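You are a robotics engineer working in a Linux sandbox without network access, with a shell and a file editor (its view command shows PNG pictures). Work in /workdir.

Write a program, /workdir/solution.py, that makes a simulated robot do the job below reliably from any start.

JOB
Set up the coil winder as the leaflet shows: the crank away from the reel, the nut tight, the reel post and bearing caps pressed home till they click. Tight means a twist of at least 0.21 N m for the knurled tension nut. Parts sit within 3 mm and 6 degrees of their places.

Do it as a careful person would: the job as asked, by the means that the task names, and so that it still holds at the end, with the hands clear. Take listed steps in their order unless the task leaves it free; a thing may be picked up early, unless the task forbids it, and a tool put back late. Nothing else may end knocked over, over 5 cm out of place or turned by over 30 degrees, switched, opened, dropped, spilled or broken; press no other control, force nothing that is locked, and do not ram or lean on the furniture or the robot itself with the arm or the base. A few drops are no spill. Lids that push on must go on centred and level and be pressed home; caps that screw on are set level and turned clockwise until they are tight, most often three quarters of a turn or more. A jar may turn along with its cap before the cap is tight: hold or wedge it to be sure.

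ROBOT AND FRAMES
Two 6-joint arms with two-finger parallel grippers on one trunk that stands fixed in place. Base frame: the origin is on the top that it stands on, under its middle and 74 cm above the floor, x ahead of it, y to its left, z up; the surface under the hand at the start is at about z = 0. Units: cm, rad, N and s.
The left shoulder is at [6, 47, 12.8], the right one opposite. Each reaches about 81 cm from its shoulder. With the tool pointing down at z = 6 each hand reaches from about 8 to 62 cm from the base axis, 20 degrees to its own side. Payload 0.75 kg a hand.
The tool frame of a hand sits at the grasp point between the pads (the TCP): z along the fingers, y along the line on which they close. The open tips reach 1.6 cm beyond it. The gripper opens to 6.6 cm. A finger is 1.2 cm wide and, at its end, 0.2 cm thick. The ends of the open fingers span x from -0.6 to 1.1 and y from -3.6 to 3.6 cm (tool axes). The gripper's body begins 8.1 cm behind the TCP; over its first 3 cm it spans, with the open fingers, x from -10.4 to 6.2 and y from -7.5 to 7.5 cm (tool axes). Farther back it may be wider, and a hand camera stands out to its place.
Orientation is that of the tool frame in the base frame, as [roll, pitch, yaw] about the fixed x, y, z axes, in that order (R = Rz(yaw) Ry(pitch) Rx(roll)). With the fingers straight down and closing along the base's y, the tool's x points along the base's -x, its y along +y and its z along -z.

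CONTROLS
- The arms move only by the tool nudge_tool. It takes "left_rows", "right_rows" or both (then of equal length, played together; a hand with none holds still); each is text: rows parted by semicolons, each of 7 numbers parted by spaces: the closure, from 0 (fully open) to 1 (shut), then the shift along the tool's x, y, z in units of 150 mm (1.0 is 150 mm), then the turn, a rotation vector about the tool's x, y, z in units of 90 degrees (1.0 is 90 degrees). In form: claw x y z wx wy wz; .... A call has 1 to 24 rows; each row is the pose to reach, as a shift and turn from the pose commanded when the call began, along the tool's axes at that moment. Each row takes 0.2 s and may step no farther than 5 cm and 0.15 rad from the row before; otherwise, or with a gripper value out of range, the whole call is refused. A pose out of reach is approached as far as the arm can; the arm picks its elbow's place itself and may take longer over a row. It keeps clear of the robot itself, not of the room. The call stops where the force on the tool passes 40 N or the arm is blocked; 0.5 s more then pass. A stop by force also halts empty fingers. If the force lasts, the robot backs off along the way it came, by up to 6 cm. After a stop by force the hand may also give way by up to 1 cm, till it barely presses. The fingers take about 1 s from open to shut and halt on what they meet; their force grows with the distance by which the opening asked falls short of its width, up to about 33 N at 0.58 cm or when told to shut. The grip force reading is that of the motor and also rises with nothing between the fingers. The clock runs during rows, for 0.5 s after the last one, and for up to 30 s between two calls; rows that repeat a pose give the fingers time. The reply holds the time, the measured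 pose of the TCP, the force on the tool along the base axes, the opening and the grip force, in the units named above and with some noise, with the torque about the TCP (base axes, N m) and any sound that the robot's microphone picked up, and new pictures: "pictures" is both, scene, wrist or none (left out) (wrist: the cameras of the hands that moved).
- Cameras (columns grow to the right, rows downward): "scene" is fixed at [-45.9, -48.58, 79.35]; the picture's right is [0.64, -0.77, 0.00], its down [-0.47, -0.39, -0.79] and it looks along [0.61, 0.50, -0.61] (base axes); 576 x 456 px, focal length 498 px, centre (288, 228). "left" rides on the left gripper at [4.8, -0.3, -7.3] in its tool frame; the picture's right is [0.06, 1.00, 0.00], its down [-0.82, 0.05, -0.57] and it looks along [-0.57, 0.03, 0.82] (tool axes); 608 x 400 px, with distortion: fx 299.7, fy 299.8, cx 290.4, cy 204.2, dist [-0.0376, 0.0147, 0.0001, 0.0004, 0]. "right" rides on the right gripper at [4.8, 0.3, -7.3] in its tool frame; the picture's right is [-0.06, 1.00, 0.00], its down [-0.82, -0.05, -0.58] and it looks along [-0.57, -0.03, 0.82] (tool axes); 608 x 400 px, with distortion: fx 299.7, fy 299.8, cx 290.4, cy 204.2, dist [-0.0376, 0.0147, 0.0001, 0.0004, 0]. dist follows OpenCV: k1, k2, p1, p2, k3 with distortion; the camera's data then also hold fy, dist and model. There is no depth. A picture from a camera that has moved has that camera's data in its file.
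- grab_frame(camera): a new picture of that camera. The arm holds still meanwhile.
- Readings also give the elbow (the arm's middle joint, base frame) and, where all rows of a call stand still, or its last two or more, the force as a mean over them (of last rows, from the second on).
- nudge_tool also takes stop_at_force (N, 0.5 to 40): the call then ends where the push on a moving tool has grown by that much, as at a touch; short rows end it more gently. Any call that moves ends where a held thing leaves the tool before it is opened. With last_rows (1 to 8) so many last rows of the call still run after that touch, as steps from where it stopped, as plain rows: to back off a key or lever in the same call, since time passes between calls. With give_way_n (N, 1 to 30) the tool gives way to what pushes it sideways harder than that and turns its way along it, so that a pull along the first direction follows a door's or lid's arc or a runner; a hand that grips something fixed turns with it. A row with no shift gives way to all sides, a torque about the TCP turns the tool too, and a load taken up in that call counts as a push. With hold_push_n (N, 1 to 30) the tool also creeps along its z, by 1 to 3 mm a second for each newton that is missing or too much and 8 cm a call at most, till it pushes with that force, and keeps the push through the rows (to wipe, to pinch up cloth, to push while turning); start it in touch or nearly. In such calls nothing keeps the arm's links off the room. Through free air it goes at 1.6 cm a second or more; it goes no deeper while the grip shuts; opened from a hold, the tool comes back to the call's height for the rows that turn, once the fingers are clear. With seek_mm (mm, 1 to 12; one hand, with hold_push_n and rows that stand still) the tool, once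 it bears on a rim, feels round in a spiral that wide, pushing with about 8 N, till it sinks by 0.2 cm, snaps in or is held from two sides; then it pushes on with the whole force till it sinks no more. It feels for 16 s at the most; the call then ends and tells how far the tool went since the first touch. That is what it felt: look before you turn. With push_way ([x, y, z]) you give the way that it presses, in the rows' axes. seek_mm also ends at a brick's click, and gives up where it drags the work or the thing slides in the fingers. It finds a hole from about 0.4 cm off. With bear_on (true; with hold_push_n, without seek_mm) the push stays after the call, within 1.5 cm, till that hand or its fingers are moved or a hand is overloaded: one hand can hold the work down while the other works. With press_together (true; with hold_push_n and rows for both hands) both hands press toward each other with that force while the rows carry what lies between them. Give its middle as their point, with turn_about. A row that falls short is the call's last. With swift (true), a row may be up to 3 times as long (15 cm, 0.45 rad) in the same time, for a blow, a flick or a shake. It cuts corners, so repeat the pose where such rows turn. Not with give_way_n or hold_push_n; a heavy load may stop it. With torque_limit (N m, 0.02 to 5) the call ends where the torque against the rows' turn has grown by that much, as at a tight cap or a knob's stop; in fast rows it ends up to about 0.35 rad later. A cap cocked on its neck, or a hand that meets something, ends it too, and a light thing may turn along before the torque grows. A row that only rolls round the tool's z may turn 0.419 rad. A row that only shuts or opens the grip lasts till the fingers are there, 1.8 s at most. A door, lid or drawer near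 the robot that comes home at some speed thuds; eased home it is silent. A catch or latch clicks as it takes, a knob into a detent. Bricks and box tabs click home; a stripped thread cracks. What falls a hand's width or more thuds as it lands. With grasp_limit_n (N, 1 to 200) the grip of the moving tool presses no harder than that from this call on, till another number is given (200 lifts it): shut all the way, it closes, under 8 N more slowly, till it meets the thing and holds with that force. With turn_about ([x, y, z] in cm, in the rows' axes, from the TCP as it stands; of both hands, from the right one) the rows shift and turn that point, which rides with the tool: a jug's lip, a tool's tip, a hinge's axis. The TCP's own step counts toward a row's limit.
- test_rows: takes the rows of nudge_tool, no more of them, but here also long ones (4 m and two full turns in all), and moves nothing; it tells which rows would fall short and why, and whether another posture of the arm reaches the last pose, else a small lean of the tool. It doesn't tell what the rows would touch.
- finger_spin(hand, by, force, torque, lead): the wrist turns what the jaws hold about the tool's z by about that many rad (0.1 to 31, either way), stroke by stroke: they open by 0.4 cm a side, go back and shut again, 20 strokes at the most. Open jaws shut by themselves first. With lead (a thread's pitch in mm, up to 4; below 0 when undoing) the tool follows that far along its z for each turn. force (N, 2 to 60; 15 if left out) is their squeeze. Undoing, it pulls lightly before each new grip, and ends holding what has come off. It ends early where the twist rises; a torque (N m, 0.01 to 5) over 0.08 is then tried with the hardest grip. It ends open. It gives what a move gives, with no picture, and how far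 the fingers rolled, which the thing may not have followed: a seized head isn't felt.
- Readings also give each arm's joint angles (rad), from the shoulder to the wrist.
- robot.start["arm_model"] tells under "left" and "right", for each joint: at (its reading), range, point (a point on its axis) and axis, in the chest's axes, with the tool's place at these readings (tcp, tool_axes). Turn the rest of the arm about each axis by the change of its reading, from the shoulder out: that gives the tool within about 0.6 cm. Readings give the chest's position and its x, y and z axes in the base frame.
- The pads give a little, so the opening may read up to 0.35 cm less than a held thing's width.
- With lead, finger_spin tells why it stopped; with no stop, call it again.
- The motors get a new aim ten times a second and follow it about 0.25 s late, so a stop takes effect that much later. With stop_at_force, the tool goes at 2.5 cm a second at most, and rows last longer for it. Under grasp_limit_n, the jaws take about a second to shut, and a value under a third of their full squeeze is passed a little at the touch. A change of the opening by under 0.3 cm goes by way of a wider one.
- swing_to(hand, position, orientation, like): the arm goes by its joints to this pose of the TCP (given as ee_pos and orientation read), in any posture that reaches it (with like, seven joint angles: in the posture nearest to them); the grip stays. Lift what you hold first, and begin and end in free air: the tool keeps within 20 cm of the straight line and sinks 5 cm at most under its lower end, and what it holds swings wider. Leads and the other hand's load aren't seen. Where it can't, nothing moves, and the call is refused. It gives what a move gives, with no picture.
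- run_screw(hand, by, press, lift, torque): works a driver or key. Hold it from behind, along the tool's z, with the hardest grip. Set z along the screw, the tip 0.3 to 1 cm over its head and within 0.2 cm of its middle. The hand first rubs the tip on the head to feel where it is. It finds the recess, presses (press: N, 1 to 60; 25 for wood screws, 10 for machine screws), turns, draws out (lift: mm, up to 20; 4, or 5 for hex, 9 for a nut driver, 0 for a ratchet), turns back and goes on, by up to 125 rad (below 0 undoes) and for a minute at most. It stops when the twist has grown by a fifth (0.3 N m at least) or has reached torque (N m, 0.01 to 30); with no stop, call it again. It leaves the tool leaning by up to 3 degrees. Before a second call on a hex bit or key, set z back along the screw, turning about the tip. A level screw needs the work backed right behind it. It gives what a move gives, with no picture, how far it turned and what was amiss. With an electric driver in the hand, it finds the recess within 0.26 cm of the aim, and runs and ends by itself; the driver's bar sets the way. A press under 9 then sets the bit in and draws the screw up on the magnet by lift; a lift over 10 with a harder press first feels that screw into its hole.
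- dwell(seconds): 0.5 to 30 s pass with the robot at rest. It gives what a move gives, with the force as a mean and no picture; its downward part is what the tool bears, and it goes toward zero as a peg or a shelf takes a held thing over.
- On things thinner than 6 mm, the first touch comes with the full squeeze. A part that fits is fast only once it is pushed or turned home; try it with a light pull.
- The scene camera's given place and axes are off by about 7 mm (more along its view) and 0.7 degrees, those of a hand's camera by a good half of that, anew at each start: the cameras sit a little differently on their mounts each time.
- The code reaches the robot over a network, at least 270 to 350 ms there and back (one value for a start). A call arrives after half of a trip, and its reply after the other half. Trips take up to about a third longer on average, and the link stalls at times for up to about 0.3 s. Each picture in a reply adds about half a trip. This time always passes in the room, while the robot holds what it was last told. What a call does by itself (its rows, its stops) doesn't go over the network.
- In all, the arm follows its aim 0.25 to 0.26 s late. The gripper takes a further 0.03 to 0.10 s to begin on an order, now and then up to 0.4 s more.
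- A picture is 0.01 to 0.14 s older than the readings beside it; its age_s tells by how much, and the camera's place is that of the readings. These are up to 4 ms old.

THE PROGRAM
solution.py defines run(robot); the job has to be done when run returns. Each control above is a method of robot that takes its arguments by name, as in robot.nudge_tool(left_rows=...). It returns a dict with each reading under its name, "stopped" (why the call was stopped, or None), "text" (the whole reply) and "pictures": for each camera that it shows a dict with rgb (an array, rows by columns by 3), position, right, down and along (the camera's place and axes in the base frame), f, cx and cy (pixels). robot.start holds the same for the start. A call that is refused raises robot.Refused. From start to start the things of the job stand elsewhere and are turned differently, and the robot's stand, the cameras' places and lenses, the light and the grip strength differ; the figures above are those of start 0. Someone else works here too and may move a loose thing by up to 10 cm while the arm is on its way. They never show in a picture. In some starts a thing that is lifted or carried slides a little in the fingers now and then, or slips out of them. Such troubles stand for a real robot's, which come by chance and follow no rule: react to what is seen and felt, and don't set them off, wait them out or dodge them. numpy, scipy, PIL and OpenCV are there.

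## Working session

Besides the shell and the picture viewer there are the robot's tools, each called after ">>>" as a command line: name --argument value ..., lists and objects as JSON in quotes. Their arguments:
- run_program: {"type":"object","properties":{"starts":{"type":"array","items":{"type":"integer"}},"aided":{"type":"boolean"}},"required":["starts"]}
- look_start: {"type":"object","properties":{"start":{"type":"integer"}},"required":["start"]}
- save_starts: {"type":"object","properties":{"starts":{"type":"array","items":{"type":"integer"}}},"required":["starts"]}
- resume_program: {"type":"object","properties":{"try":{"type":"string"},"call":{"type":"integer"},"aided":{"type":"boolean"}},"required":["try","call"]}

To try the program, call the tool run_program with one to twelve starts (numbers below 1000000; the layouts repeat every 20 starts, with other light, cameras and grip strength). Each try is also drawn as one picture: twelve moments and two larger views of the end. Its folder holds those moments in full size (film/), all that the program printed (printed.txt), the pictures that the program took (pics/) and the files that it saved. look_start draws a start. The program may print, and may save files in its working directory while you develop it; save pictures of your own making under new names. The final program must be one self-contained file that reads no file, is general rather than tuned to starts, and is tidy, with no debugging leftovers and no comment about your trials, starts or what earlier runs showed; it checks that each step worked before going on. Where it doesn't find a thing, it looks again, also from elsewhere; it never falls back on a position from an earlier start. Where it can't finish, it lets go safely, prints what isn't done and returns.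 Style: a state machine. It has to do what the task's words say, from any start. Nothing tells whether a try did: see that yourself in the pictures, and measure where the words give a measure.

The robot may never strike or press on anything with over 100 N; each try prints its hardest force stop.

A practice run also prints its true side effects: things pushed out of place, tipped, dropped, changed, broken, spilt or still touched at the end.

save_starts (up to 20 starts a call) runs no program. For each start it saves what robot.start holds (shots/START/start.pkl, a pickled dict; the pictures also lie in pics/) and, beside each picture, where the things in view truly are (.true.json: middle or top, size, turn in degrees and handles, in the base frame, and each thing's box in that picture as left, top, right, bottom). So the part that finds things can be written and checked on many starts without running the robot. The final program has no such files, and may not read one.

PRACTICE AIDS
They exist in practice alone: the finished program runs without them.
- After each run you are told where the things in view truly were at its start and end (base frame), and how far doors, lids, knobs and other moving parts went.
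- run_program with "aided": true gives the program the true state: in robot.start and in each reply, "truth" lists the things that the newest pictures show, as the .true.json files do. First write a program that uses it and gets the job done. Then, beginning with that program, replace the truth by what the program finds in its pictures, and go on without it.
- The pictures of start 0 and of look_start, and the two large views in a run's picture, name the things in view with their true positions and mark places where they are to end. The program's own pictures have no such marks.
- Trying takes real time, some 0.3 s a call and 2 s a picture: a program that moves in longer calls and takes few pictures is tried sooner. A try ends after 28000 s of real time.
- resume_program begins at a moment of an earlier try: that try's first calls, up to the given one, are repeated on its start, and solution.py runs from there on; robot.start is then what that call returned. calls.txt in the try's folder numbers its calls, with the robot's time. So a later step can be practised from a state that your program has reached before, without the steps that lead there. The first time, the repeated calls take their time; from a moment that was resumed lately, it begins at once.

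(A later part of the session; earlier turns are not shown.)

>>> run_program --starts '[100,101,102,103,104,105,106,107,108,109]'

```text
start 100: the program ran to its end; ended at 1382 s after 731 calls; force stops 0; side effects: none; picture: runs/030_start100/film.png
truly, at the start (base frame, cm): winder upright middle [19.3, 17.6, 3.9], turned 133.0 degrees; winder upright middle [36.3, 4.3, 3.9], turned -170.0 degrees; crank mandrel middle [28.1, -34.1, 3.0], turned -90.0 degrees; cork brake disc middle [3.2, 19.4, 0.4], turned 97.0 degrees; copper wire reel middle [19.9, 30.7, 2.0], turned -72.0 degrees; blue collar middle [2.5, 33.7, 0.6], turned -6.0 degrees; guide pin middle [30.0, 6.4, 2.3], turned 25.0 degrees; guide roller middle [33.0, -1.5, 1.0], turned 31.0 degrees; guide pin middle [37.8, -9.0, 2.3], turned 30.0 degrees; guide roller middle [37.0, -32.0, 1.0], turned -85.0 degrees; bearing cap middle [20.6, -28.3, 0.9], turned 30.0 degrees; bearing cap middle [10.3, -5.4, 0.9], turned -73.0 degrees; reel post middle [28.9, 37.3, 4.7], turned 7.0 degrees; knurled tension nut middle [27.7, 31.0, 0.7], turned 154.0 degrees; leaflet middle [52.5, -7.4, 13.3], turned -96.0 degrees; g clamp middle [47.5, 35.0, 1.3], turned 82.0 degrees
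truly, at the end (base frame, cm): winder upright middle [18.6, -6.0, 4.7], turned 90.0 degrees; winder upright middle [18.6, -17.4, 4.7], turned 90.0 degrees; crank mandrel middle [18.6, -13.3, 7.7], turned -90.0 degrees; copper wire reel middle [23.8, 3.6, 5.6], turned -9.0 degrees; blue collar middle [23.8, 3.6, 8.2], turned 106.0 degrees; guide roller middle [26.4, -10.4, 3.4], turned -27.0 degrees; guide roller middle [26.4, -3.3, 3.4], turned -107.0 degrees; bearing cap middle [18.6, -6.0, 8.7], turned -90.0 degrees; bearing cap middle [18.6, -17.4, 8.7], turned 90.0 degrees; knurled tension nut middle [23.8, 3.6, 9.5], turned -127.0 degrees; g clamp middle [47.5, 35.0, 1.3], turned 82.0 degrees; yellow bead pack middle [49.5, 51.5, 1.8], turned 5.0 degrees; adjustable spanner middle [49.5, -49.0, 0.8], turned -98.0 degrees; red hook pack middle [57.2, 34.0, 1.8], turned -88.0 degrees; copper elbow middle [47.5, -65.0, 1.3], turned -50.0 degrees; oil can middle [60.5, -57.0, 9.3], turned 70.0 degrees
Setback in state pick: the fingers did not get round the winder upright
The coil winder is set up.

start 101: the program ran to its end; ended at 1298 s after 699 calls; force stops 0; side effects: none; picture: runs/030_start101/film.png
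truly, at the start (base frame, cm): winder upright middle [31.0, 46.9, 3.9], turned -32.0 degrees; winder upright middle [11.6, 23.5, 3.9], turned 142.0 degrees; crank mandrel middle [33.1, -29.1, 3.0], turned -90.0 degrees; cork brake disc middle [13.7, -6.4, 0.4], turned -9.0 degrees; copper wire reel middle [30.5, 36.3, 2.0], turned 107.0 degrees; blue collar middle [48.0, 24.5, 0.6], turned -104.0 degrees; guide pin middle [16.3, 0.0, 2.3], turned 164.0 degrees; guide roller middle [40.2, -16.7, 1.0], turned -150.0 degrees; guide pin middle [4.8, 14.4, 2.3], turned 126.0 degrees; guide roller middle [11.4, -19.5, 1.0], turned -110.0 degrees; bearing cap middle [37.6, -9.6, 0.9], turned 82.0 degrees; bearing cap middle [22.5, -43.8, 0.9], turned -58.0 degrees; reel post middle [36.3, 11.0, 4.7], turned -110.0 degrees; knurled tension nut middle [3.7, 33.5, 0.7], turned 10.0 degrees; leaflet middle [55.9, -5.7, 13.3], turned -97.0 degrees; g clamp middle [52.5, 40.0, 1.3], turned 82.0 degrees
truly, at the end (base frame, cm): winder upright middle [23.6, -12.4, 4.7], turned 90.0 degrees; winder upright middle [23.6, -1.0, 4.7], turned -90.0 degrees; crank mandrel middle [23.6, -8.3, 7.7], turned -90.0 degrees; cork brake disc middle [28.8, 8.6, 3.2], turned -171.0 degrees; copper wire reel middle [28.8, 8.6, 5.6], turned 6.0 degrees; blue collar middle [28.8, 8.6, 8.2], turned 38.0 degrees; guide pin middle [31.4, -5.4, 3.1], turned -43.0 degrees; guide roller middle [31.4, -5.4, 3.4], turned -144.0 degrees; guide pin middle [31.4, 1.6, 3.1], turned -133.0 degrees; guide roller middle [31.4, 1.7, 3.4], turned 139.0 degrees; bearing cap middle [23.6, -12.4, 8.7], turned 90.0 degrees; bearing cap middle [23.6, -1.0, 8.7], turned -90.0 degrees; knurled tension nut middle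 [28.8, 8.6, 9.5], turned -35.0 degrees; g clamp middle [52.5, 40.0, 1.3], turned 82.0 degrees; adjustable spanner middle [54.5, -44.0, 0.8], turned -98.0 degrees; copper elbow middle [52.5, -60.0, 1.3], turned -50.0 degrees
The coil winder is set up.

start 102: the program ran to its end; ended at 1418 s after 780 calls; force stops 0; side effects: none; picture: runs/030_start102/film.png
truly, at the start (base frame, cm): winder upright middle [43.9, 38.4, 0.8], turned -34.0 degrees; winder upright middle [27.8, 55.7, 3.9], turned 15.0 degrees; crank mandrel middle [33.1, -19.1, 3.0], turned -90.0 degrees; cork brake disc middle [17.8, 24.4, 0.4], turned 106.0 degrees; copper wire reel middle [6.6, 8.5, 2.0], turned -19.0 degrees; blue collar middle [26.8, 46.3, 0.6], turned 107.0 degrees; guide pin middle [12.5, 22.9, 2.3], turned 20.0 degrees; guide roller middle [21.5, -30.2, 1.0], turned -53.0 degrees; guide pin middle [11.5, 34.6, 0.6], turned 11.0 degrees; guide roller middle [11.8, -9.0, 1.0], turned -133.0 degrees; bearing cap middle [40.4, -28.6, 0.9], turned -32.0 degrees; bearing cap middle [37.2, 6.6, 0.9], turned -79.0 degrees; reel post middle [24.7, 35.8, 4.7], turned 17.0 degrees; knurled tension nut middle [36.1, 23.5, 0.7], turned 27.0 degrees; copper elbow middle [52.5, -50.0, 1.3], turned -50.0 degrees; adjustable spanner middle [54.5, -34.0, 0.8], turned -98.0 degrees
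truly, at the end (base frame, cm): winder upright middle [23.6, -2.4, 4.7], turned -90.0 degrees; winder upright middle [23.6, 9.0, 4.7], turned -90.0 degrees; crank mandrel middle [23.6, 1.7, 7.7], turned -90.0 degrees; cork brake disc middle [28.8, 18.6, 3.2], turned 4.0 degrees; copper wire reel middle [28.8, 18.6, 5.6], turned 2.0 degrees; blue collar middle [28.8, 18.6, 8.2], turned 66.0 degrees; guide pin middle [31.4, 11.6, 3.1], turned 73.0 degrees; guide roller middle [31.4, 4.6, 3.4], turned 124.0 degrees; guide roller middle [31.4, 11.6, 3.4], turned 152.0 degrees; bearing cap middle [23.6, 9.0, 8.7], turned -90.0 degrees; bearing cap middle [23.6, -2.4, 8.7], turned 90.0 degrees; knurled tension nut middle [28.8, 18.6, 9.5], turned 167.0 degrees; copper elbow middle [52.5, -50.0, 1.3], turned -50.0 degrees; g clamp middle [52.5, 50.0, 1.3], turned 82.0 degrees; adjustable spanner middle [54.5, -34.0, 0.8], turned -98.0 degrees; grey felt pack middle [62.0, 37.0, 1.8], turned -93.0 degrees
Setback in state choose: the left arm stopped: out of reach
The coil winder is set up.

start 103: the program ran to its end; ended at 1206 s after 686 calls; force stops 0; side effects: none; picture: runs/030_start103/film.png
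truly, at the start (base frame, cm): winder upright middle [13.4, 3.8, 3.9], turned 144.0 degrees; winder upright middle [40.0, 7.5, 3.9], turned 118.0 degrees; crank mandrel middle [33.1, -29.1, 3.0], turned -90.0 degrees; cork brake disc middle [29.7, 42.3, 0.4], turned -63.0 degrees; copper wire reel middle [10.6, 17.2, 2.0], turned -166.0 degrees; blue collar middle [6.9, 29.5, 0.6], turned 109.0 degrees; guide pin middle [37.0, 3.4, 2.3], turned -38.0 degrees; guide roller middle [10.8, -5.4, 1.0], turned -13.0 degrees; guide pin middle [25.3, 15.9, 2.3], turned 148.0 degrees; bearing cap middle [10.2, -30.8, 0.9], turned 54.0 degrees; bearing cap middle [38.4, -5.5, 0.9], turned 72.0 degrees; reel post middle [18.4, 18.7, 4.7], turned 83.0 degrees; knurled tension nut middle [50.2, 25.1, 0.7], turned 55.0 degrees; g clamp middle [52.5, 40.0, 1.3], turned 82.0 degrees; grey felt pack middle [62.0, 27.0, 1.8], turned -93.0 degrees; leaflet middle [56.7, -6.5, 13.3], turned -93.0 degrees
truly, at the end (base frame, cm): winder upright middle [23.6, -1.0, 4.7], turned 90.0 degrees; winder upright middle [23.6, -12.4, 4.7], turned 90.0 degrees; crank mandrel middle [23.6, -8.3, 7.7], turned -90.0 degrees; cork brake disc middle [28.8, 8.6, 3.2], turned 157.0 degrees; copper wire reel middle [28.8, 8.6, 5.6], turned 94.0 degrees; blue collar middle [28.8, 8.6, 8.2], turned 17.0 degrees; guide pin middle [31.4, -5.4, 3.1], turned 68.0 degrees; guide roller middle [31.4, 1.6, 3.4], turned 76.0 degrees; guide pin middle [31.4, 1.6, 3.1], turned -105.0 degrees; guide roller middle [31.4, -5.5, 3.4], turned 171.0 degrees; bearing cap middle [23.6, -1.0, 8.7], turned 90.0 degrees; bearing cap middle [23.6, -12.4, 8.7], turned 90.0 degrees; knurled tension nut middle [28.8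, 8.6, 9.5], turned 6.0 degrees; g clamp middle [52.5, 40.0, 1.3], turned 82.0 degrees; adjustable spanner middle [54.5, -44.0, 0.8], turned -98.0 degrees; yellow bead pack middle [54.5, 56.5, 1.8], turned 5.0 degrees
The coil winder is set up.

start 104: the program ran to its end; ended at 1284 s after 690 calls; force stops 0; side effects: none; picture: runs/030_start104/film.png
truly, at the start (base frame, cm): winder upright middle [26.7, 14.1, 3.9], turned -97.0 degrees; winder upright middle [10.1, 14.0, 3.9], turned -35.0 degrees; crank mandrel middle [33.1, -29.1, 3.0], turned -90.0 degrees; cork brake disc middle [18.9, 23.4, 0.4], turned 158.0 degrees; copper wire reel middle [7.8, 33.4, 2.0], turned -98.0 degrees; blue collar middle [7.7, 21.1, 0.6], turned -33.0 degrees; guide pin middle [17.1, 17.1, 2.3], turned -168.0 degrees; guide roller middle [12.5, -20.5, 1.0], turned -141.0 degrees; guide pin middle [16.5, 5.0, 2.3], turned 163.0 degrees; guide roller middle [36.2, -49.7, 1.0], turned -140.0 degrees; bearing cap middle [26.2, -22.3, 0.9], turned -36.0 degrees; bearing cap middle [39.5, 3.1, 0.9], turned -140.0 degrees; reel post middle [41.6, 38.4, 4.7], turned -22.0 degrees; knurled tension nut middle [17.7, 30.3, 0.7], turned 167.0 degrees; adjustable spanner middle [54.5, -44.0, 0.8], turned -98.0 degrees; copper elbow middle [52.5, -60.0, 1.3], turned -50.0 degrees
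truly, at the end (base frame, cm): winder upright middle [23.6, -12.4, 4.7], turned -90.0 degrees; winder upright middle [23.6, -1.0, 4.7], turned -90.0 degrees; crank mandrel middle [23.6, -8.2, 7.7], turned -90.0 degrees; copper wire reel middle [28.8, 8.6, 5.6], turned -116.0 degrees; blue collar middle [28.8, 8.6, 8.2], turned -116.0 degrees; guide pin middle [31.4, 1.6, 3.1], turned 25.0 degrees; guide roller middle [31.4, -5.4, 3.4], turned -66.0 degrees; guide pin middle [31.4, -5.4, 3.1], turned -48.0 degrees; guide roller middle [31.4, 1.6, 3.4], turned 180.0 degrees; bearing cap middle [23.6, -1.0, 8.7], turned 90.0 degrees; bearing cap middle [23.6, -12.4, 8.7], turned -90.0 degrees; knurled tension nut middle [28.8, 8.6, 9.5], turned 58.0 degrees; g clamp middle [52.5, 40.0, 1.3], turned 82.0 degrees; adjustable spanner middle [54.5, -44.0, 0.8], turned -98.0 degrees; copper elbow middle [52.5, -60.0, 1.3], turned -50.0 degrees; grey felt pack middle [62.0, 27.0, 1.8], turned -93.0 degrees
Setback in state carry: the left arm stopped: stopped in row 2 (left hand): the held thing left the tool; the commanded pose is now the measured one
The coil winder is set up.

start 105: the program ran to its end; ended at 1221 s after 695 calls; force stops 0; side effects: none; picture: runs/030_start105/film.png
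truly, at the start (base frame, cm): winder upright middle [36.5, 10.5, 3.9], turned 163.0 degrees; winder upright middle [39.4, 3.7, 3.9], turned -147.0 degrees; crank mandrel middle [33.1, -29.1, 3.0], turned -90.0 degrees; cork brake disc middle [16.7, 35.5, 0.4], turned -68.0 degrees; copper wire reel middle [39.8, 34.2, 2.0], turned -44.0 degrees; blue collar middle [7.4, 23.7, 0.6], turned -147.0 degrees; guide pin middle [13.5, 35.4, 2.3], turned 99.0 degrees; guide roller middle [21.8, -24.3, 1.0], turned -172.0 degrees; guide pin middle [33.3, 39.4, 2.3], turned -5.0 degrees; guide roller middle [10.4, -11.8, 1.0], turned 11.0 degrees; bearing cap middle [26.7, -46.1, 0.9], turned -150.0 degrees; bearing cap middle [16.8, -33.4, 0.9], turned 105.0 degrees; reel post middle [13.9, 8.8, 4.7], turned -40.0 degrees; knurled tension nut middle [8.8, 17.7, 0.7], turned 7.0 degrees; adjustable spanner middle [54.5, -44.0, 0.8], turned -98.0 degrees; copper elbow middle [52.5, -60.0, 1.3], turned -50.0 degrees
truly, at the end (base frame, cm): winder upright middle [23.6, -1.0, 4.7], turned 90.0 degrees; winder upright middle [23.6, -12.4, 4.7], turned 90.0 degrees; crank mandrel middle [23.6, -8.3, 7.7], turned -90.0 degrees; copper wire reel middle [28.8, 8.6, 5.6], turned -74.0 degrees; blue collar middle [28.8, 8.6, 8.2], turned -34.0 degrees; guide pin middle [31.4, -5.4, 3.1], turned -136.0 degrees; guide roller middle [31.4, 1.6, 3.4], turned 100.0 degrees; guide pin middle [31.4, 1.6, 3.1], turned 41.0 degrees; guide roller middle [31.3, -5.4, 3.4], turned 155.0 degrees; bearing cap middle [23.6, -1.0, 8.7], turned -90.0 degrees; bearing cap middle [23.6, -12.4, 8.7], turned 90.0 degrees; knurled tension nut middle [28.8, 8.6, 9.5], turned 103.0 degrees; g clamp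 middle [52.5, 40.0, 1.3], turned 82.0 degrees; adjustable spanner middle [54.5, -44.0, 0.8], turned -98.0 degrees; yellow bead pack middle [54.5, 56.5, 1.8], turned 5.0 degrees; copper elbow middle [52.5, -60.0, 1.3], turned -50.0 degrees
The coil winder is set up.

start 106: the program ran to its end; ended at 1274 s after 677 calls; force stops 0; side effects: none; picture: runs/030_start106/film.png
truly, at the start (base frame, cm): winder upright middle [10.9, 14.1, 3.9], turned 102.0 degrees; winder upright middle [34.8, 35.3, 3.9], turned -143.0 degrees; crank mandrel middle [33.1, -29.1, 3.0], turned -90.0 degrees; cork brake disc middle [26.0, 45.0, 0.4], turned -179.0 degrees; copper wire reel middle [22.3, 25.8, 2.0], turned -82.0 degrees; blue collar middle [39.8, 42.1, 0.6], turned -117.0 degrees; guide pin middle [27.7, 37.4, 2.3], turned -106.0 degrees; guide roller middle [24.9, -24.4, 1.0], turned 90.0 degrees; guide pin middle [36.4, -17.6, 2.3], turned 137.0 degrees; guide roller middle [7.9, -5.0, 1.0], turned -130.0 degrees; bearing cap middle [24.4, -29.2, 0.9], turned -109.0 degrees; bearing cap middle [38.4, -10.9, 0.9], turned 147.0 degrees; reel post middle [22.3, 15.3, 4.7], turned -106.0 degrees; knurled tension nut middle [5.0, 22.3, 0.7], turned -138.0 degrees; leaflet middle [55.8, -4.1, 13.3], turned -96.0 degrees; g clamp middle [52.5, 40.0, 1.3], turned 82.0 degrees
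truly, at the end (base frame, cm): winder upright middle [23.6, -1.0, 4.7], turned -90.0 degrees; copper wire reel middle [28.8, 8.6, 5.6], turned 178.0 degrees; blue collar middle [28.8, 8.6, 8.2], turned -142.0 degrees; guide pin middle [31.4, 1.6, 3.1], turned 111.0 degrees; guide roller middle [31.4, 1.6, 3.4], turned 6.0 degrees; guide pin middle [31.4, -5.4, 3.1], turned -57.0 degrees; guide roller middle [31.4, -5.3, 3.4], turned 56.0 degrees; bearing cap middle [23.6, -12.4, 8.7], turned -90.0 degrees; knurled tension nut middle [28.8, 8.6, 9.5], turned -67.0 degrees; g clamp middle [52.5, 40.0, 1.3], turned 82.0 degrees; adjustable spanner middle [54.5, -44.0, 0.8], turned -98.0 degrees; copper elbow middle [52.5, -60.0, 1.3], turned -50.0 degrees; yellow bead pack middle [54.5, 56.5, 1.8], turned 5.0 degrees; red hook pack middle [62.2, 39.0, 1.8], turned -88.0 degrees; oil can middle [65.5, -52.0, 9.3], turned 70.0 degrees; grey felt pack middle [62.0, 27.0, 1.8], turned -93.0 degrees
The coil winder is set up.

start 107: the program ran to its end; ended at 1609 s after 968 calls; force stops 0; side effects: none; picture: runs/030_start107/film.png
truly, at the start (base frame, cm): winder upright middle [23.5, 23.9, 3.9], turned -149.0 degrees; winder upright middle [42.2, 26.5, 3.9], turned 137.0 degrees; crank mandrel middle [33.1, -29.1, 3.0], turned -90.0 degrees; cork brake disc middle [20.7, 18.1, 0.4], turned 168.0 degrees; copper wire reel middle [37.0, 45.3, 2.0], turned 102.0 degrees; blue collar middle [17.3, 28.1, 0.6], turned -1.0 degrees; guide pin middle [34.7, 38.7, 2.3], turned -71.0 degrees; guide roller middle [16.3, -30.6, 1.0], turned 80.0 degrees; guide pin middle [22.9, 34.6, 2.3], turned -64.0 degrees; guide roller middle [39.2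, -19.9, 1.0], turned -102.0 degrees; bearing cap middle [38.9, -11.8, 0.9], turned 85.0 degrees; bearing cap middle [39.4, -1.3, 0.9], turned -113.0 degrees; reel post middle [38.0, 14.0, 4.7], turned 48.0 degrees; knurled tension nut middle [23.3, 45.7, 0.7], turned 127.0 degrees; leaflet middle [54.5, -3.5, 13.3], turned -92.0 degrees; g clamp middle [52.5, 40.0, 1.3], turned 82.0 degrees
truly, at the end (base frame, cm): winder upright middle [23.6, -1.0, 4.7], turned -90.0 degrees; winder upright middle [23.6, -12.4, 4.7], turned 90.0 degrees; crank mandrel middle [23.6, -8.3, 7.7], turned -90.0 degrees; cork brake disc middle [28.8, 8.6, 3.2], turned 131.0 degrees; copper wire reel middle [28.8, 8.6, 5.6], turned 136.0 degrees; blue collar middle [28.8, 8.6, 8.2], turned 67.0 degrees; guide pin middle [31.4, -5.4, 3.1], turned 133.0 degrees; guide roller middle [31.4, 1.6, 3.4], turned 7.0 degrees; guide pin middle [31.4, 1.6, 3.1], turned -1.0 degrees; guide roller middle [31.4, -5.4, 3.4], turned -137.0 degrees; bearing cap middle [23.6, -1.0, 8.7], turned 90.0 degrees; bearing cap middle [23.6, -12.4, 8.7], turned -90.0 degrees; knurled tension nut middle [28.8, 8.6, 9.5], turned 99.0 degrees; g clamp middle [52.5, 40.0, 1.3], turned 82.0 degrees; adjustable spanner middle [54.5, -44.0, 0.8], turned -98.0 degrees; yellow bead pack middle [54.5, 56.5, 1.8], turned 5.0 degrees
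Setback in state carry: the guide pin cannot be made out in the grip
The coil winder is set up.

start 108: the program ran to its end; ended at 1252 s after 686 calls; force stops 0; side effects: none; picture: runs/030_start108/film.png
truly, at the start (base frame, cm): winder upright middle [22.5, 25.4, 3.9], turned 41.0 degrees; winder upright middle [47.6, 23.2, 3.9], turned -90.0 degrees; crank mandrel middle [33.1, -29.1, 3.0], turned -90.0 degrees; cork brake disc middle [41.7, 27.7, 0.4], turned 179.0 degrees; copper wire reel middle [6.8, 18.6, 2.0], turned 171.0 degrees; blue collar middle [17.7, 35.8, 0.6], turned -166.0 degrees; guide pin middle [14.7, 29.8, 2.3], turned -57.0 degrees; guide roller middle [8.6, -7.6, 1.0], turned 46.0 degrees; guide pin middle [14.5, 14.7, 2.3], turned -168.0 degrees; guide roller middle [34.3, -47.3, 1.0], turned -43.0 degrees; bearing cap middle [38.3, -7.4, 0.9], turned -146.0 degrees; bearing cap middle [46.2, -30.0, 0.9], turned 118.0 degrees; reel post middle [36.7, 36.0, 4.7], turned -145.0 degrees; knurled tension nut middle [23.7, 34.6, 0.7], turned 99.0 degrees; leaflet middle [53.4, -2.0, 13.3], turned -90.0 degrees; g clamp middle [52.5, 40.0, 1.3], turned 82.0 degrees
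truly, at the end (base frame, cm): winder upright middle [23.6, -1.0, 4.7], turned 90.0 degrees; winder upright middle [23.6, -12.4, 4.7], turned 90.0 degrees; crank mandrel middle [23.6, -8.3, 7.7], turned -90.0 degrees; cork brake disc middle [28.8, 8.6, 3.2], turned -150.0 degrees; copper wire reel middle [28.8, 8.6, 5.6], turned 108.0 degrees; blue collar middle [28.8, 8.6, 8.2], turned 143.0 degrees; guide pin middle [31.4, -5.4, 3.1], turned 103.0 degrees; guide roller middle [31.4, -5.4, 3.4], turned -164.0 degrees; guide pin middle [31.4, 1.6, 3.1], turned -44.0 degrees; guide roller middle [31.4, 1.6, 3.4], turned -76.0 degrees; bearing cap middle [23.6, -12.4, 8.7], turned 90.0 degrees; bearing cap middle [23.6, -1.0, 8.7], turned -90.0 degrees; knurled tension nut middle [28.8, 8.6, 9.5], turned -38.0 degrees; g clamp middle [52.5, 40.0, 1.3], turned 82.0 degrees; adjustable spanner middle [54.5, -44.0, 0.8], turned -98.0 degrees; copper elbow middle [52.5, -60.0, 1.3], turned -50.0 degrees
Setback in state carry: the winder upright cannot be made out in the grip
The coil winder is set up.

start 109: the program ran to its end; ended at 1253 s after 684 calls; force stops 0; side effects: none; picture: runs/030_start109/film.png
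truly, at the start (base frame, cm): winder upright middle [30.9, 53.7, 3.9], turned -52.0 degrees; winder upright middle [19.0, 51.7, 3.9], turned -73.0 degrees; crank mandrel middle [33.1, -19.1, 3.0], turned -90.0 degrees; cork brake disc middle [6.5, 12.2, 0.4], turned -8.0 degrees; copper wire reel middle [8.2, 21.1, 2.0], turned -95.0 degrees; blue collar middle [20.2, 40.3, 0.6], turned -119.0 degrees; guide pin middle [38.0, 7.3, 2.3], turned 48.0 degrees; guide roller middle [12.6, -26.1, 1.0], turned 112.0 degrees; guide pin middle [7.8, 36.4, 2.3], turned -43.0 degrees; guide roller middle [26.3, -23.9, 1.0], turned 59.0 degrees; bearing cap middle [13.0, -1.0, 0.9], turned -172.0 degrees; bearing cap middle [42.1, -26.9, 0.9], turned -146.0 degrees; reel post middle [17.8, 31.6, 4.7], turned 44.0 degrees; knurled tension nut middle [40.3, 18.4, 0.7], turned -49.0 degrees; copper elbow middle [52.5, -50.0, 1.3], turned -50.0 degrees; g clamp middle [52.5, 50.0, 1.3], turned 82.0 degrees
truly, at the end (base frame, cm): winder upright middle [23.6, 9.0, 4.7], turned -90.0 degrees; winder upright middle [23.6, -2.4, 4.7], turned 90.0 degrees; crank mandrel middle [23.6, 1.6, 7.7], turned -90.0 degrees; copper wire reel middle [28.8, 18.6, 5.6], turned 37.0 degrees; blue collar middle [28.8, 18.6, 8.2], turned -84.0 degrees; guide pin middle [31.4, 11.6, 3.1], turned 87.0 degrees; guide roller middle [31.4, 11.6, 3.4], turned 171.0 degrees; guide pin middle [31.4, 4.6, 3.1], turned -117.0 degrees; guide roller middle [31.4, 4.6, 3.4], turned 126.0 degrees; bearing cap middle [23.6, 9.0, 8.7], turned 90.0 degrees; bearing cap middle [23.6, -2.4, 8.7], turned -90.0 degrees; knurled tension nut middle [28.8, 18.6, 9.5], turned 124.0 degrees; g clamp middle [52.5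, 50.0, 1.3], turned 82.0 degrees; copper elbow middle [52.5, -50.0, 1.3], turned -50.0 degrees; adjustable spanner middle [54.5, -34.0, 0.8], turned -98.0 degrees; grey felt pack middle [62.0, 37.0, 1.8], turned -93.0 degrees
The coil winder is set up.
```

```bash
cd /workdir && ls runs/030_start100 && ls runs/030_start100/pics | wc -l && ls runs/030_start100/pics | head -5 && sed -n 1,4p runs/030_start100/calls.txt | cut -c1-400; cat dev/calls.py; for s in 100 102 104 107 108; do echo == $s; cat runs/030_start$s/printed.txt; grep -n -i "stop\|heard\|snap\|thud" runs/030_start$s/calls.txt | cut -c1-60 | head; done
```

```text
calls.txt
film
film.png
pics
printed.txt
solution.py
272
000_left.json
000_left.png
000_right.json
000_right.png
000_scene.json
1 2.2 s swing_to
2 4.1 s swing_to
3 6.8 s nudge_tool
4 9.5 s nudge_tool
from lg import *
L=readlog(sys.argv[1]); a,b=int(sys.argv[2]),int(sys.argv[3]); off=int(sys.argv[4]) if len(sys.argv)>4 else 0
for i in range(a,b+1):
    n,k,r=L[i-off]; h='left' if 'left_rows' in k or k.get('hand')=='left' else 'right'; rows=k.get(h+'_rows','').split(';')
    print(i,r['t'],h[0],len(rows),[round(float(x),3) for x in rows[-1].split()],r[h+'_ee_pos'],r[h+'_joint angles'][6],'F',r[h+'_force'],'M',r[h+'_moment'],r[h+'_width'],r[h+'_grasp_force'],r.get('heard',''),(r['stopped'] or '')[:60])
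== 100
Setback in state pick: the fingers did not get round the winder upright
The coil winder is set up.
== 102
Setback in state choose: the left arm stopped: out of reach
The coil winder is set up.
== 104
Setback in state carry: the left arm stopped: stopped in row 2 (left hand): the held thing left the tool; the commanded pose is now the measured one
The coil winder is set up.
== 107
Setback in state carry: the guide pin cannot be made out in the grip
The coil winder is set up.
== 108
Setback in state carry: the winder upright cannot be made out in the grip
The coil winder is set up.
```

```bash
cd /workdir && ls runs/030_start107/pics | grep png | tr '\n' ' '; cat runs/030_start107/pics/050*.json | head -c 700; cat > dev/sheet.py <<'EOF'
import sys,glob,cv2,numpy as np,os
run,a,b=sys.argv[1],int(sys.argv[2]),int(sys.argv[3]); cols=int(sys.argv[4]) if len(sys.argv)>4 else 5
fs=[f for f in sorted(glob.glob(f'/workdir/runs/{run}/pics/*.png')) if a<=int(os.path.basename(f).split('_')[0])<=b]
w=1500//cols; h=w*400//608
ims=[]
for f in fs:
    im=cv2.resize(cv2.imread(f),(w,h),interpolation=cv2.INTER_AREA); cv2.putText(im,os.path.basename(f)[:-4],(3,14),0,0.45,(0,255,255),1); ims.append(im)
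while len(ims)%cols: ims.append(ims[0]*0)
cv2.imwrite('/workdir/v/sheet.png',np.vstack([np.hstack(ims[i:i+cols]) for i in range(0,len(ims),cols)]))
EOF
./py dev/sheet.py 030_start107 41 75
```

```text
000_left.png 000_right.png 000_scene.png 003_right.png 005_right.png 006_right.png 008_right.png 009_right.png 010_right.png 012_right.png 013_right.png 015_right.png 016_right.png 017_right.png 019_right.png 020_right.png 022_right.png 023_right.png 025_right.png 026_right.png 028_right.png 029_right.png 031_right.png 034_left.png 035_left.png 037_left.png 038_left.png 040_left.png 041_left.png 042_left.png 044_left.png 045_left.png 046_left.png 048_left.png 049_left.png 050_left.png 052_left.png 053_left.png 055_left.png 056_left.png 057_left.png 059_left.png 060_left.png 068_left.png 076_left.png 081_left.png 1003_right.png 1004_right.png 1011_right.png 1015_right.png 102_left.png 1031_right.png 105_left.png 113_left.png 119_left.png 146_left.png 147_left.png 148_left.png 151_left.png 152_left.png 153_left.png 169_right.png 170_right.png 171_right.png 174_right.png 181_right.png 187_right.png 208_right.png 215_right.png 222_right.png 227_right.png 254_right.png 256_right.png 264_right.png 268_right.png 291_right.png 294_left.png 296_left.png 297_left.png 298_left.png 306_left.png 310_left.png 333_left.png 334_left.png 342_left.png 346_left.png 373_left.png 374_left.png 381_left.png 386_left.png 416_left.png 422_left.png 429_left.png 434_left.png 457_left.png 464_left.png 471_left.png 475_left.png 492_left.png 886_left.png 893_left.png 897_left.png 913_left.png 915_left.png 923_left.png 927_left.png 945_left.png 947_right.png 954_right.png 958_right.png 977_right.png 978_right.png 985_right.png 989_right.png {"position": [32.7, 2.45, 21.51], "right": [-0.1851, -0.9827, 0.0032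], "down": [-0.8076, 0.1539, 0.5693], "along": [-0.5599, 0.1028, -0.8221], "f": 299.7, "cx": 290.4, "cy": 204.2, "fy": 299.8, "dist": [-0.0376, 0.0147, 0.0001, 0.0004, 0], "model": "radial", "age_s": 0.072}
```

View /workdir/v/sheet.png

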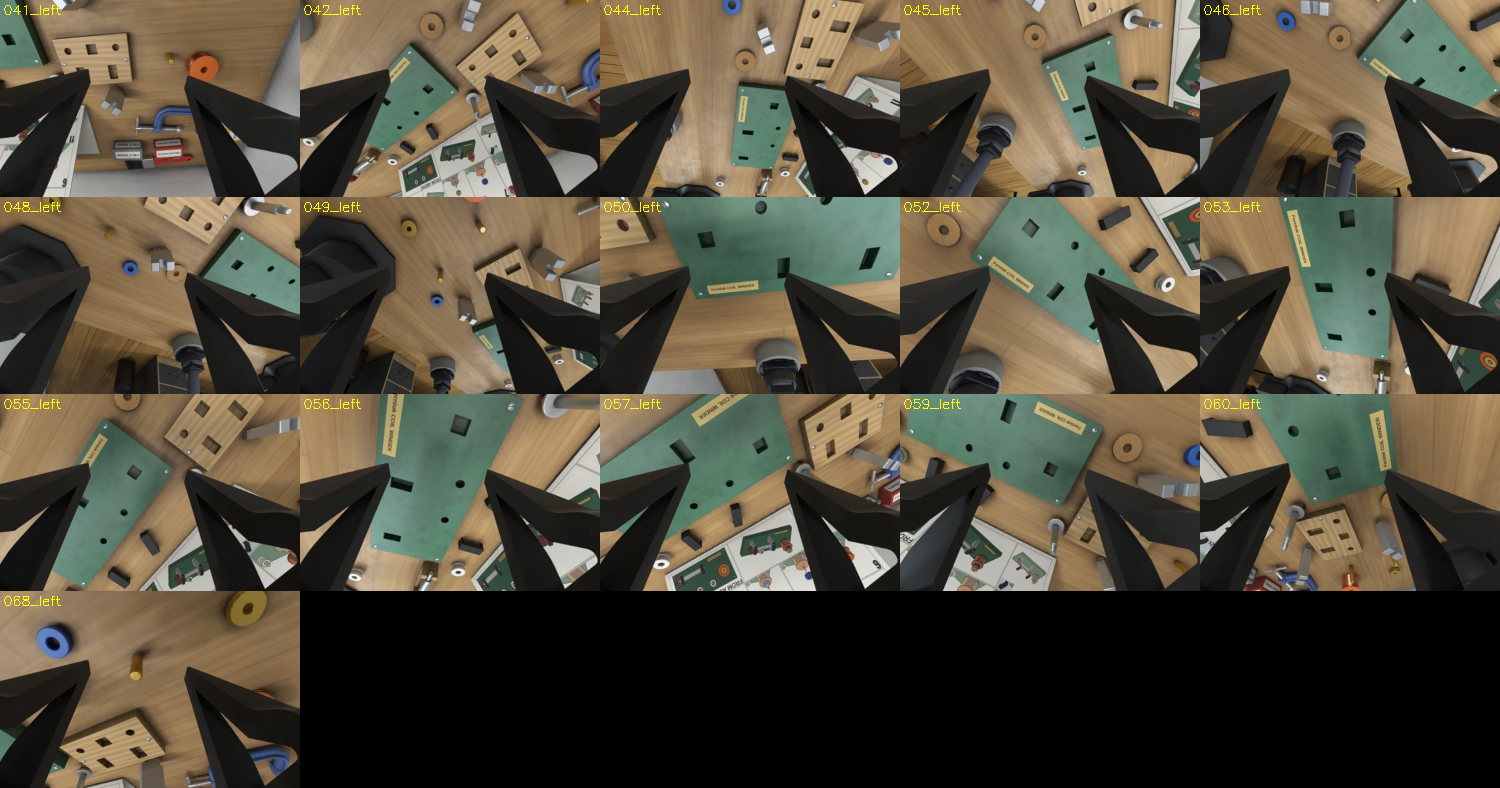

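```bash
cd /workdir && ./py dev/sheet.py 030_start107 102 208 4
```

```text
(no output)
```

View /workdir/v/sheet.png

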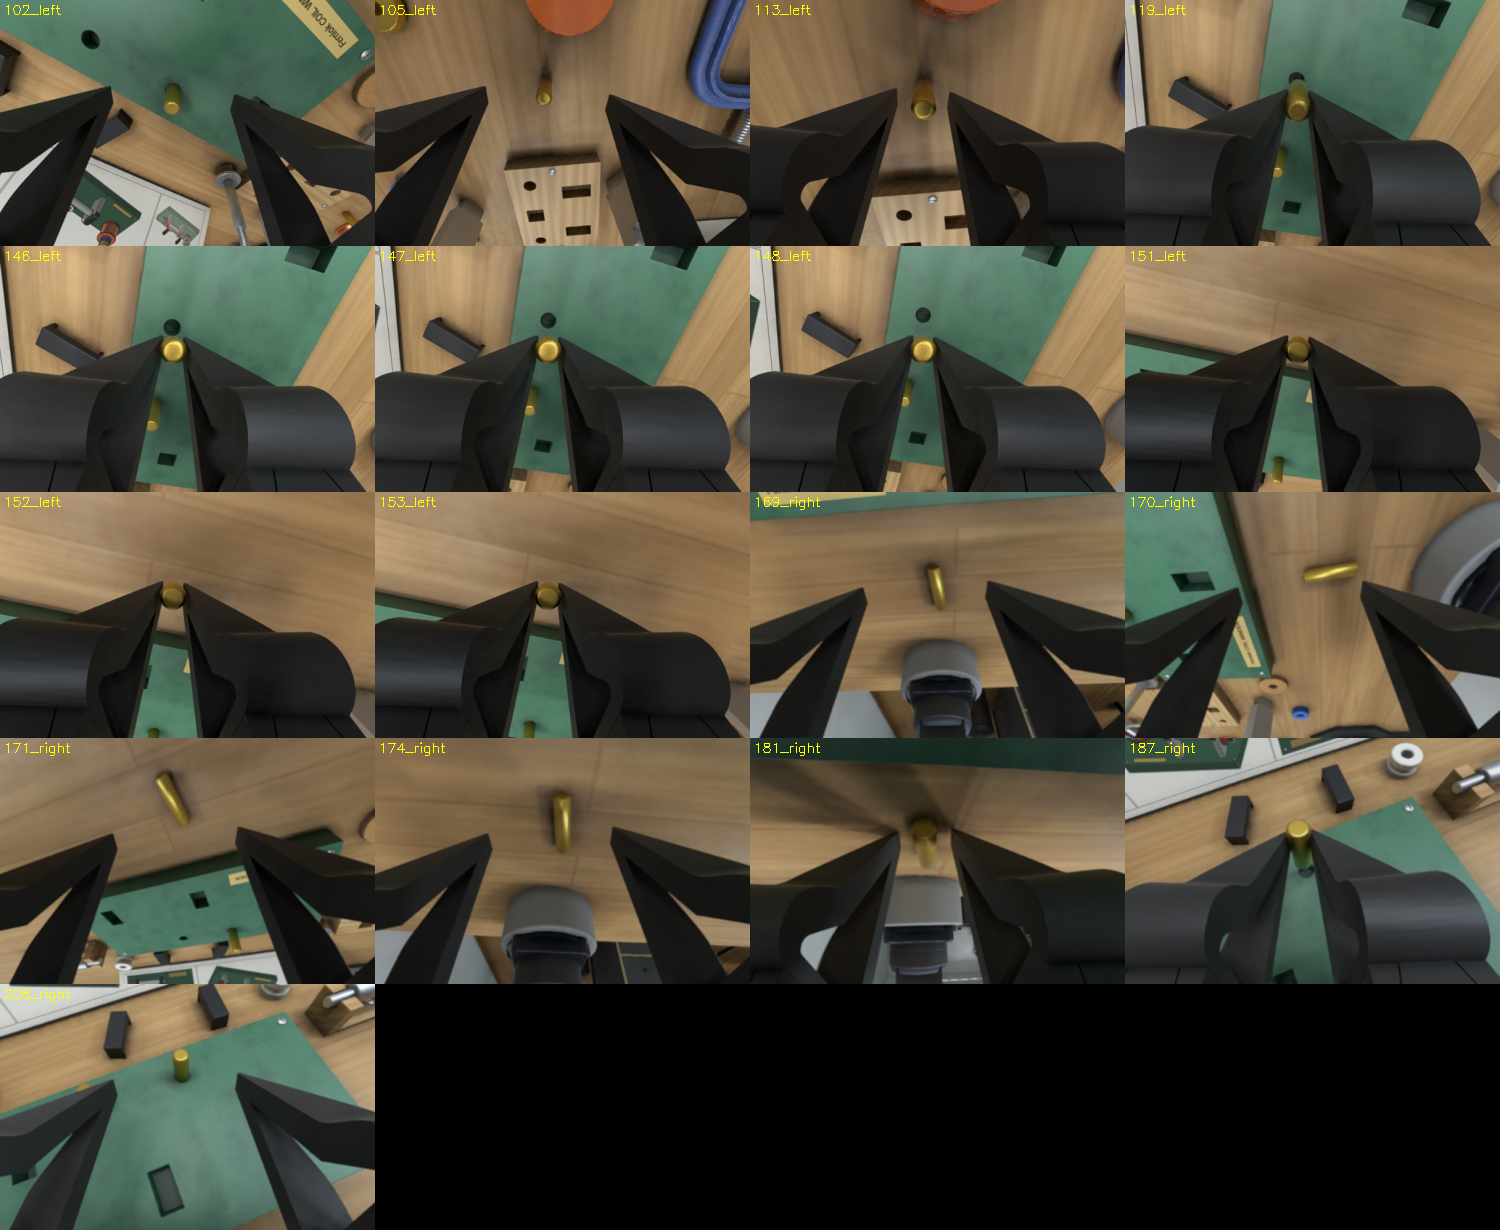

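```bash
cd /workdir && for s in 100 102 104 108; do echo $s; ls runs/030_start$s/pics | grep png | sort -n | sed 's/_right.png/r/; s/_left.png/l/' | tail -n +44 | tr '\n' ' '; echo; done; ./py - <<'EOF'
import cv2,numpy as np
r='/workdir/runs/030_start107/pics/'
ims=[cv2.resize(cv2.imread(r+f'{n}_left.png')[80:230,200:360],None,fx=3,fy=3,interpolation=cv2.INTER_CUBIC) for n in ('081','119','146')]
cv2.imwrite('/workdir/v/a.png',np.hstack(ims))
EOF
```

```text
100
065r 073r 078r 100r 102l 110l 115l 136l 140r 148r 152r 177r 180r 187r 191r 218r 223l 224l 226l 233l 240l 245l 255l 273l 274l 282l 286l 312l 317l 324l 328l 358l 366l 369r 370r 371r 372r 373r 374r 376r 377r 378r 379r 380r 381r 382l 383l 384l 385l 386l 387l 388l 389l 391l 392l 393l 394l 399l 406l 411l 433l 434l 442l 446l 464l 591l 599l 603l 620l 624r 632l 633l 634l 635l 637r 644r 648r 668r 671r 678r 682r 701r 708r 715r 720r 738r 739r 746r 750r 763r 770r 776r 790r 
102
067r 068r 070r 076l 085l 090l 097l 105l 109l 133l 140l 148l 154l 174l 175l 183l 188r 189r 190r 191r 195l 202l 207l 234l 241r 248r 252r 265l 273l 278l 304l 311l 313l 315l 322l 329l 333l 357l 365l 372l 377l 403l 404l 412l 416l 443l 449l 456l 460l 485l 487l 494l 500l 514l 639l 646l 651l 670l 671l 679l 684l 696r 703r 709r 728r 730r 737r 741r 758r 760r 767r 771r 787r 789l 797l 801l 812l 819l 824l 839l 
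104
065l 073l 079l 106l 109r 117r 121r 141r 142r 150r 156r 165r 195r 196r 204r 208r 233r 235l 236l 238l 239l 247l 251l 258l 259l 260l 261l 264l 265l 266l 268l 269l 270l 273l 281l 285l 306l 307l 314l 319l 344l 348l 355l 359l 398l 401l 408l 413l 433l 440l 447l 451l 467l 585l 593l 597l 616l 617l 624l 629l 655l 657r 664r 669r 686r 688r 695r 700r 716r 717r 724r 728r 747r 
108
062l 071l 075l 099l 106l 114l 120l 141l 145r 152r 158r 182r 183r 191r 196r 219r 223l 224l 226l 227l 235l 239l 259l 260l 268l 272l 304l 305l 312l 318l 319l 320l 321l 325l 333l 337l 363l 370l 377l 381l 406l 412l 420l 424l 438l 566l 573l 577l 594l 595l 602l 606l 608l 621r 622r 623r 624r 631r 635r 654r 656r 663r 667r 683r 685r 693r 698r 713r 715r 722r 727r 743r 
```

View /workdir/v/a.png

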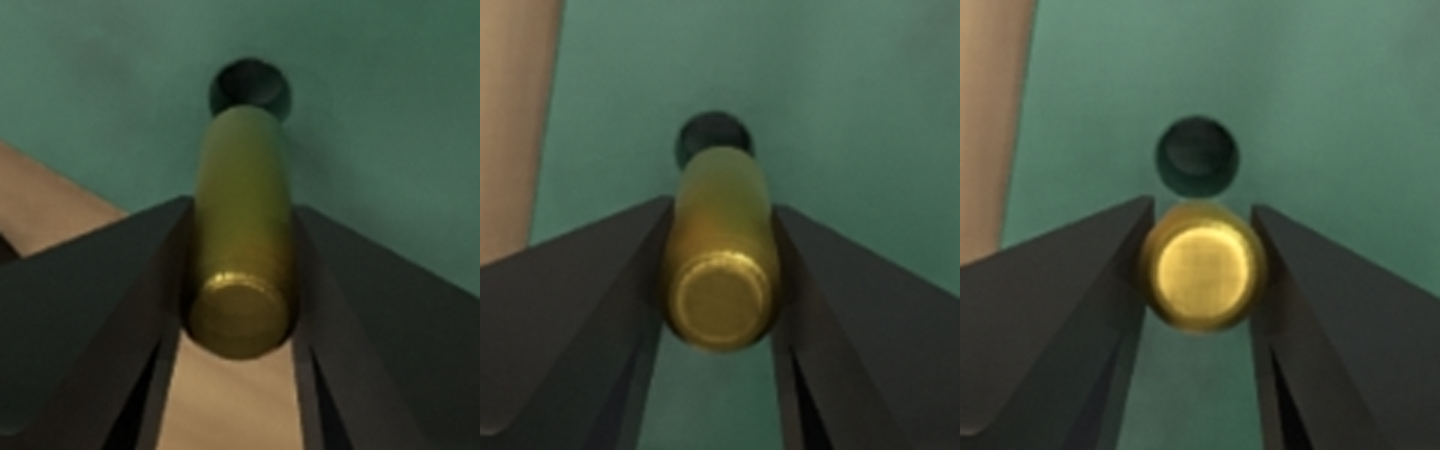

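```bash
cd /workdir && ./py dev/sheet.py 030_start100 620 668 5 && mv v/sheet.png v/s1.png && ./py dev/sheet.py 030_start108 594 654 5 && mv v/sheet.png v/s2.png && ./py dev/sheet.py 030_start104 239 306 5 && ./py -c "
import cv2,numpy as np
cv2.imwrite('v/a.png',np.vstack([cv2.imread('v/'+f+'.png') for f in ('s1','s2','sheet')]))"
```

```text
(no output)
```

View /workdir/v/a.png

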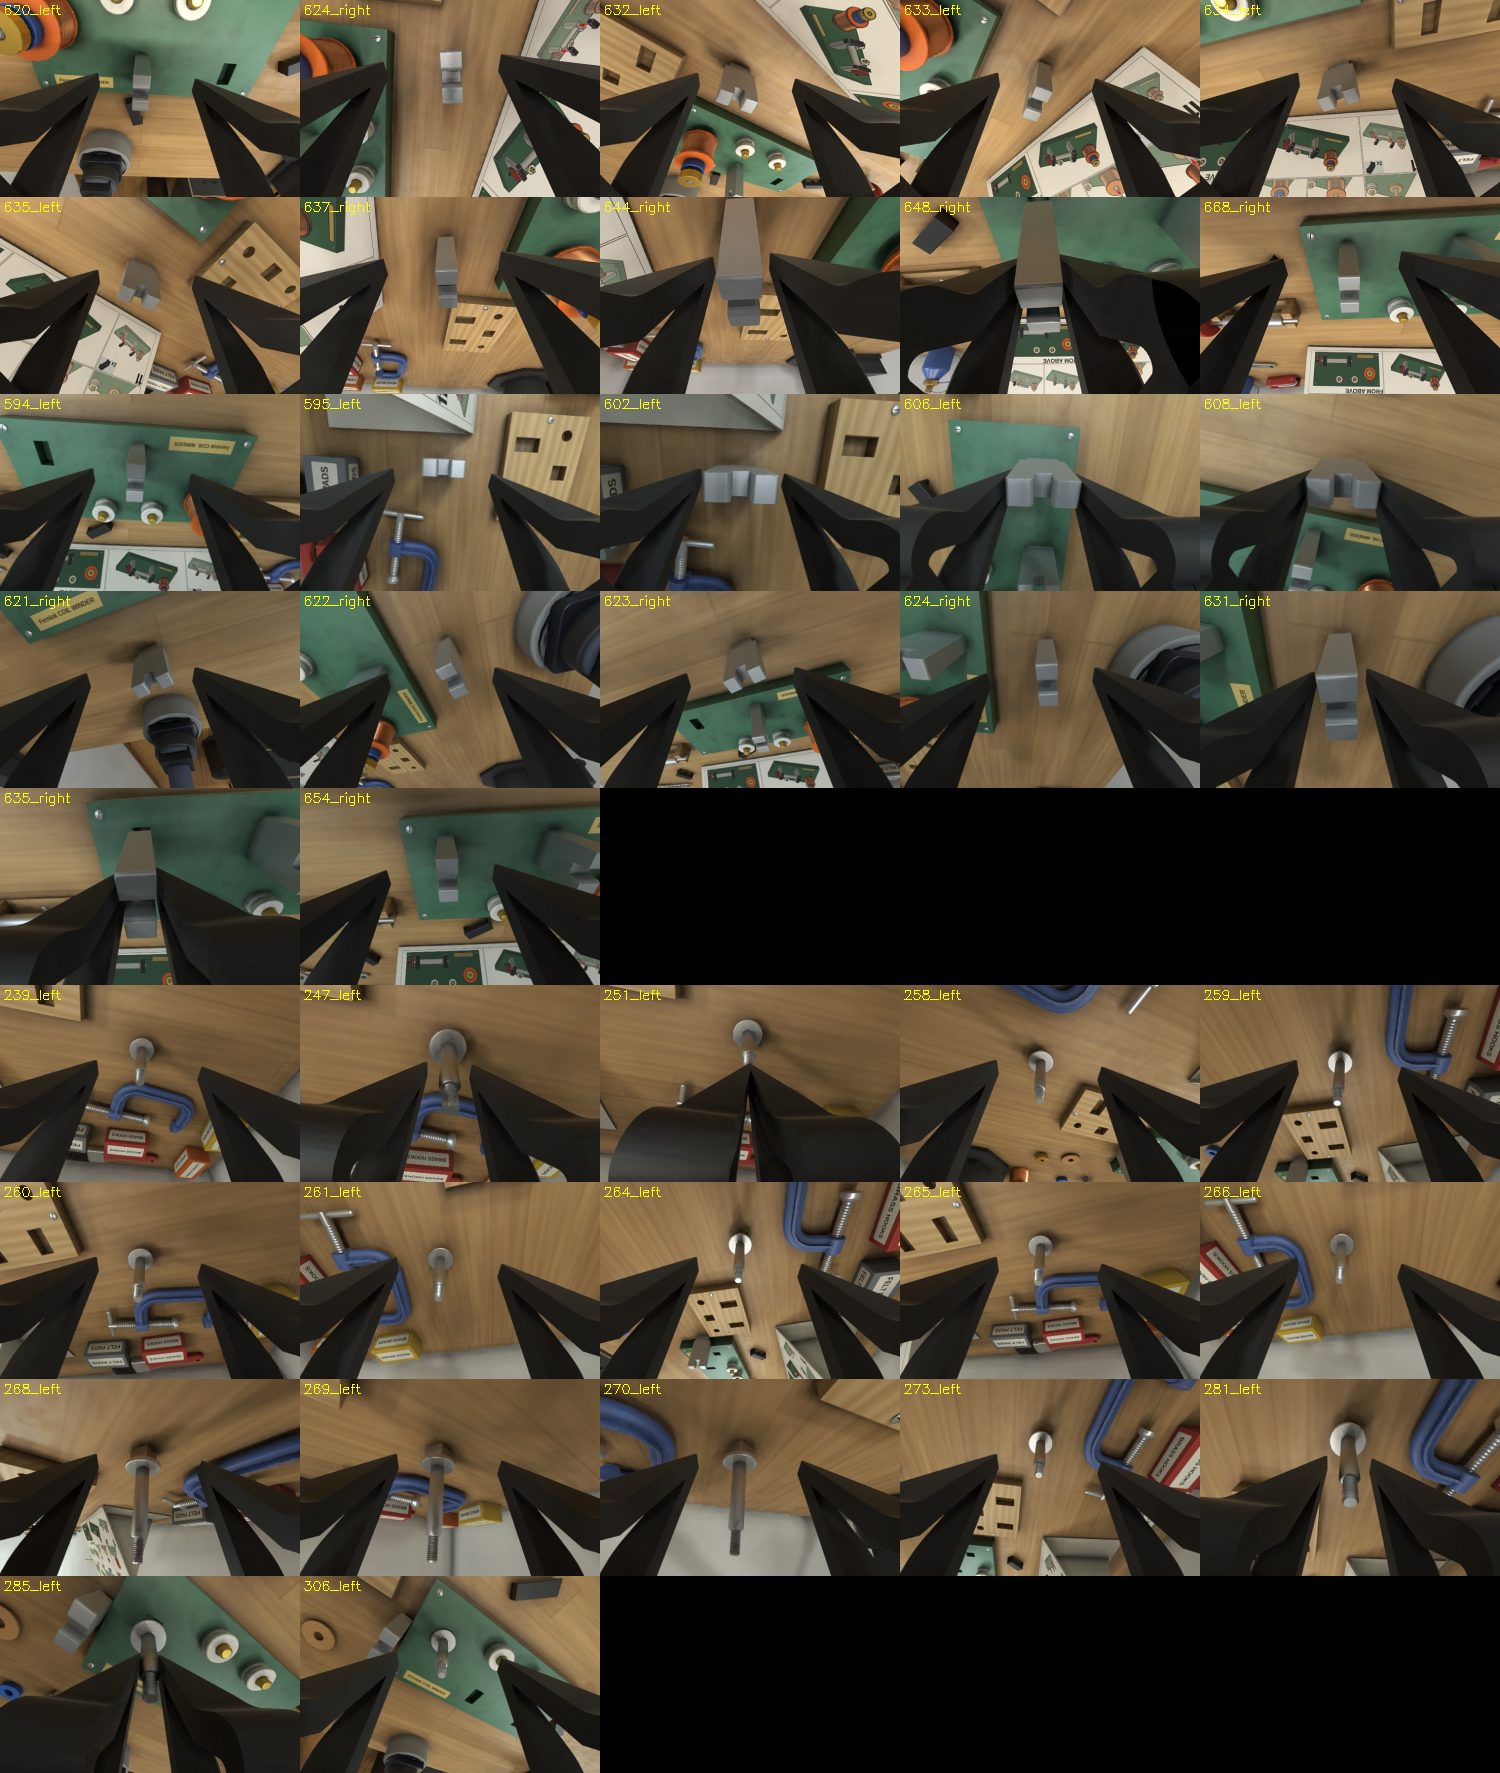

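```bash
cd /workdir && cat > dev/last.py <<'EOF'
import sys,glob,cv2,numpy as np,os
ims=[]
for d in sorted(glob.glob(f'/workdir/runs/{sys.argv[1]}_*')):
    f=max(glob.glob(d+'/pics/*.png'),key=lambda f:int(os.path.basename(f).split('_')[0]))
    im=cv2.resize(cv2.imread(f),(380,250),interpolation=cv2.INTER_AREA); cv2.putText(im,d.split('start')[1],(3,16),0,0.6,(0,255,255),2); ims.append(im)
while len(ims)%4: ims.append(ims[0]*0)
cv2.imwrite('/workdir/v/sheet.png',np.vstack([np.hstack(ims[i:i+4]) for i in range(0,len(ims),4)]))
EOF
./py dev/last.py 030
```

```text
(no output)
```

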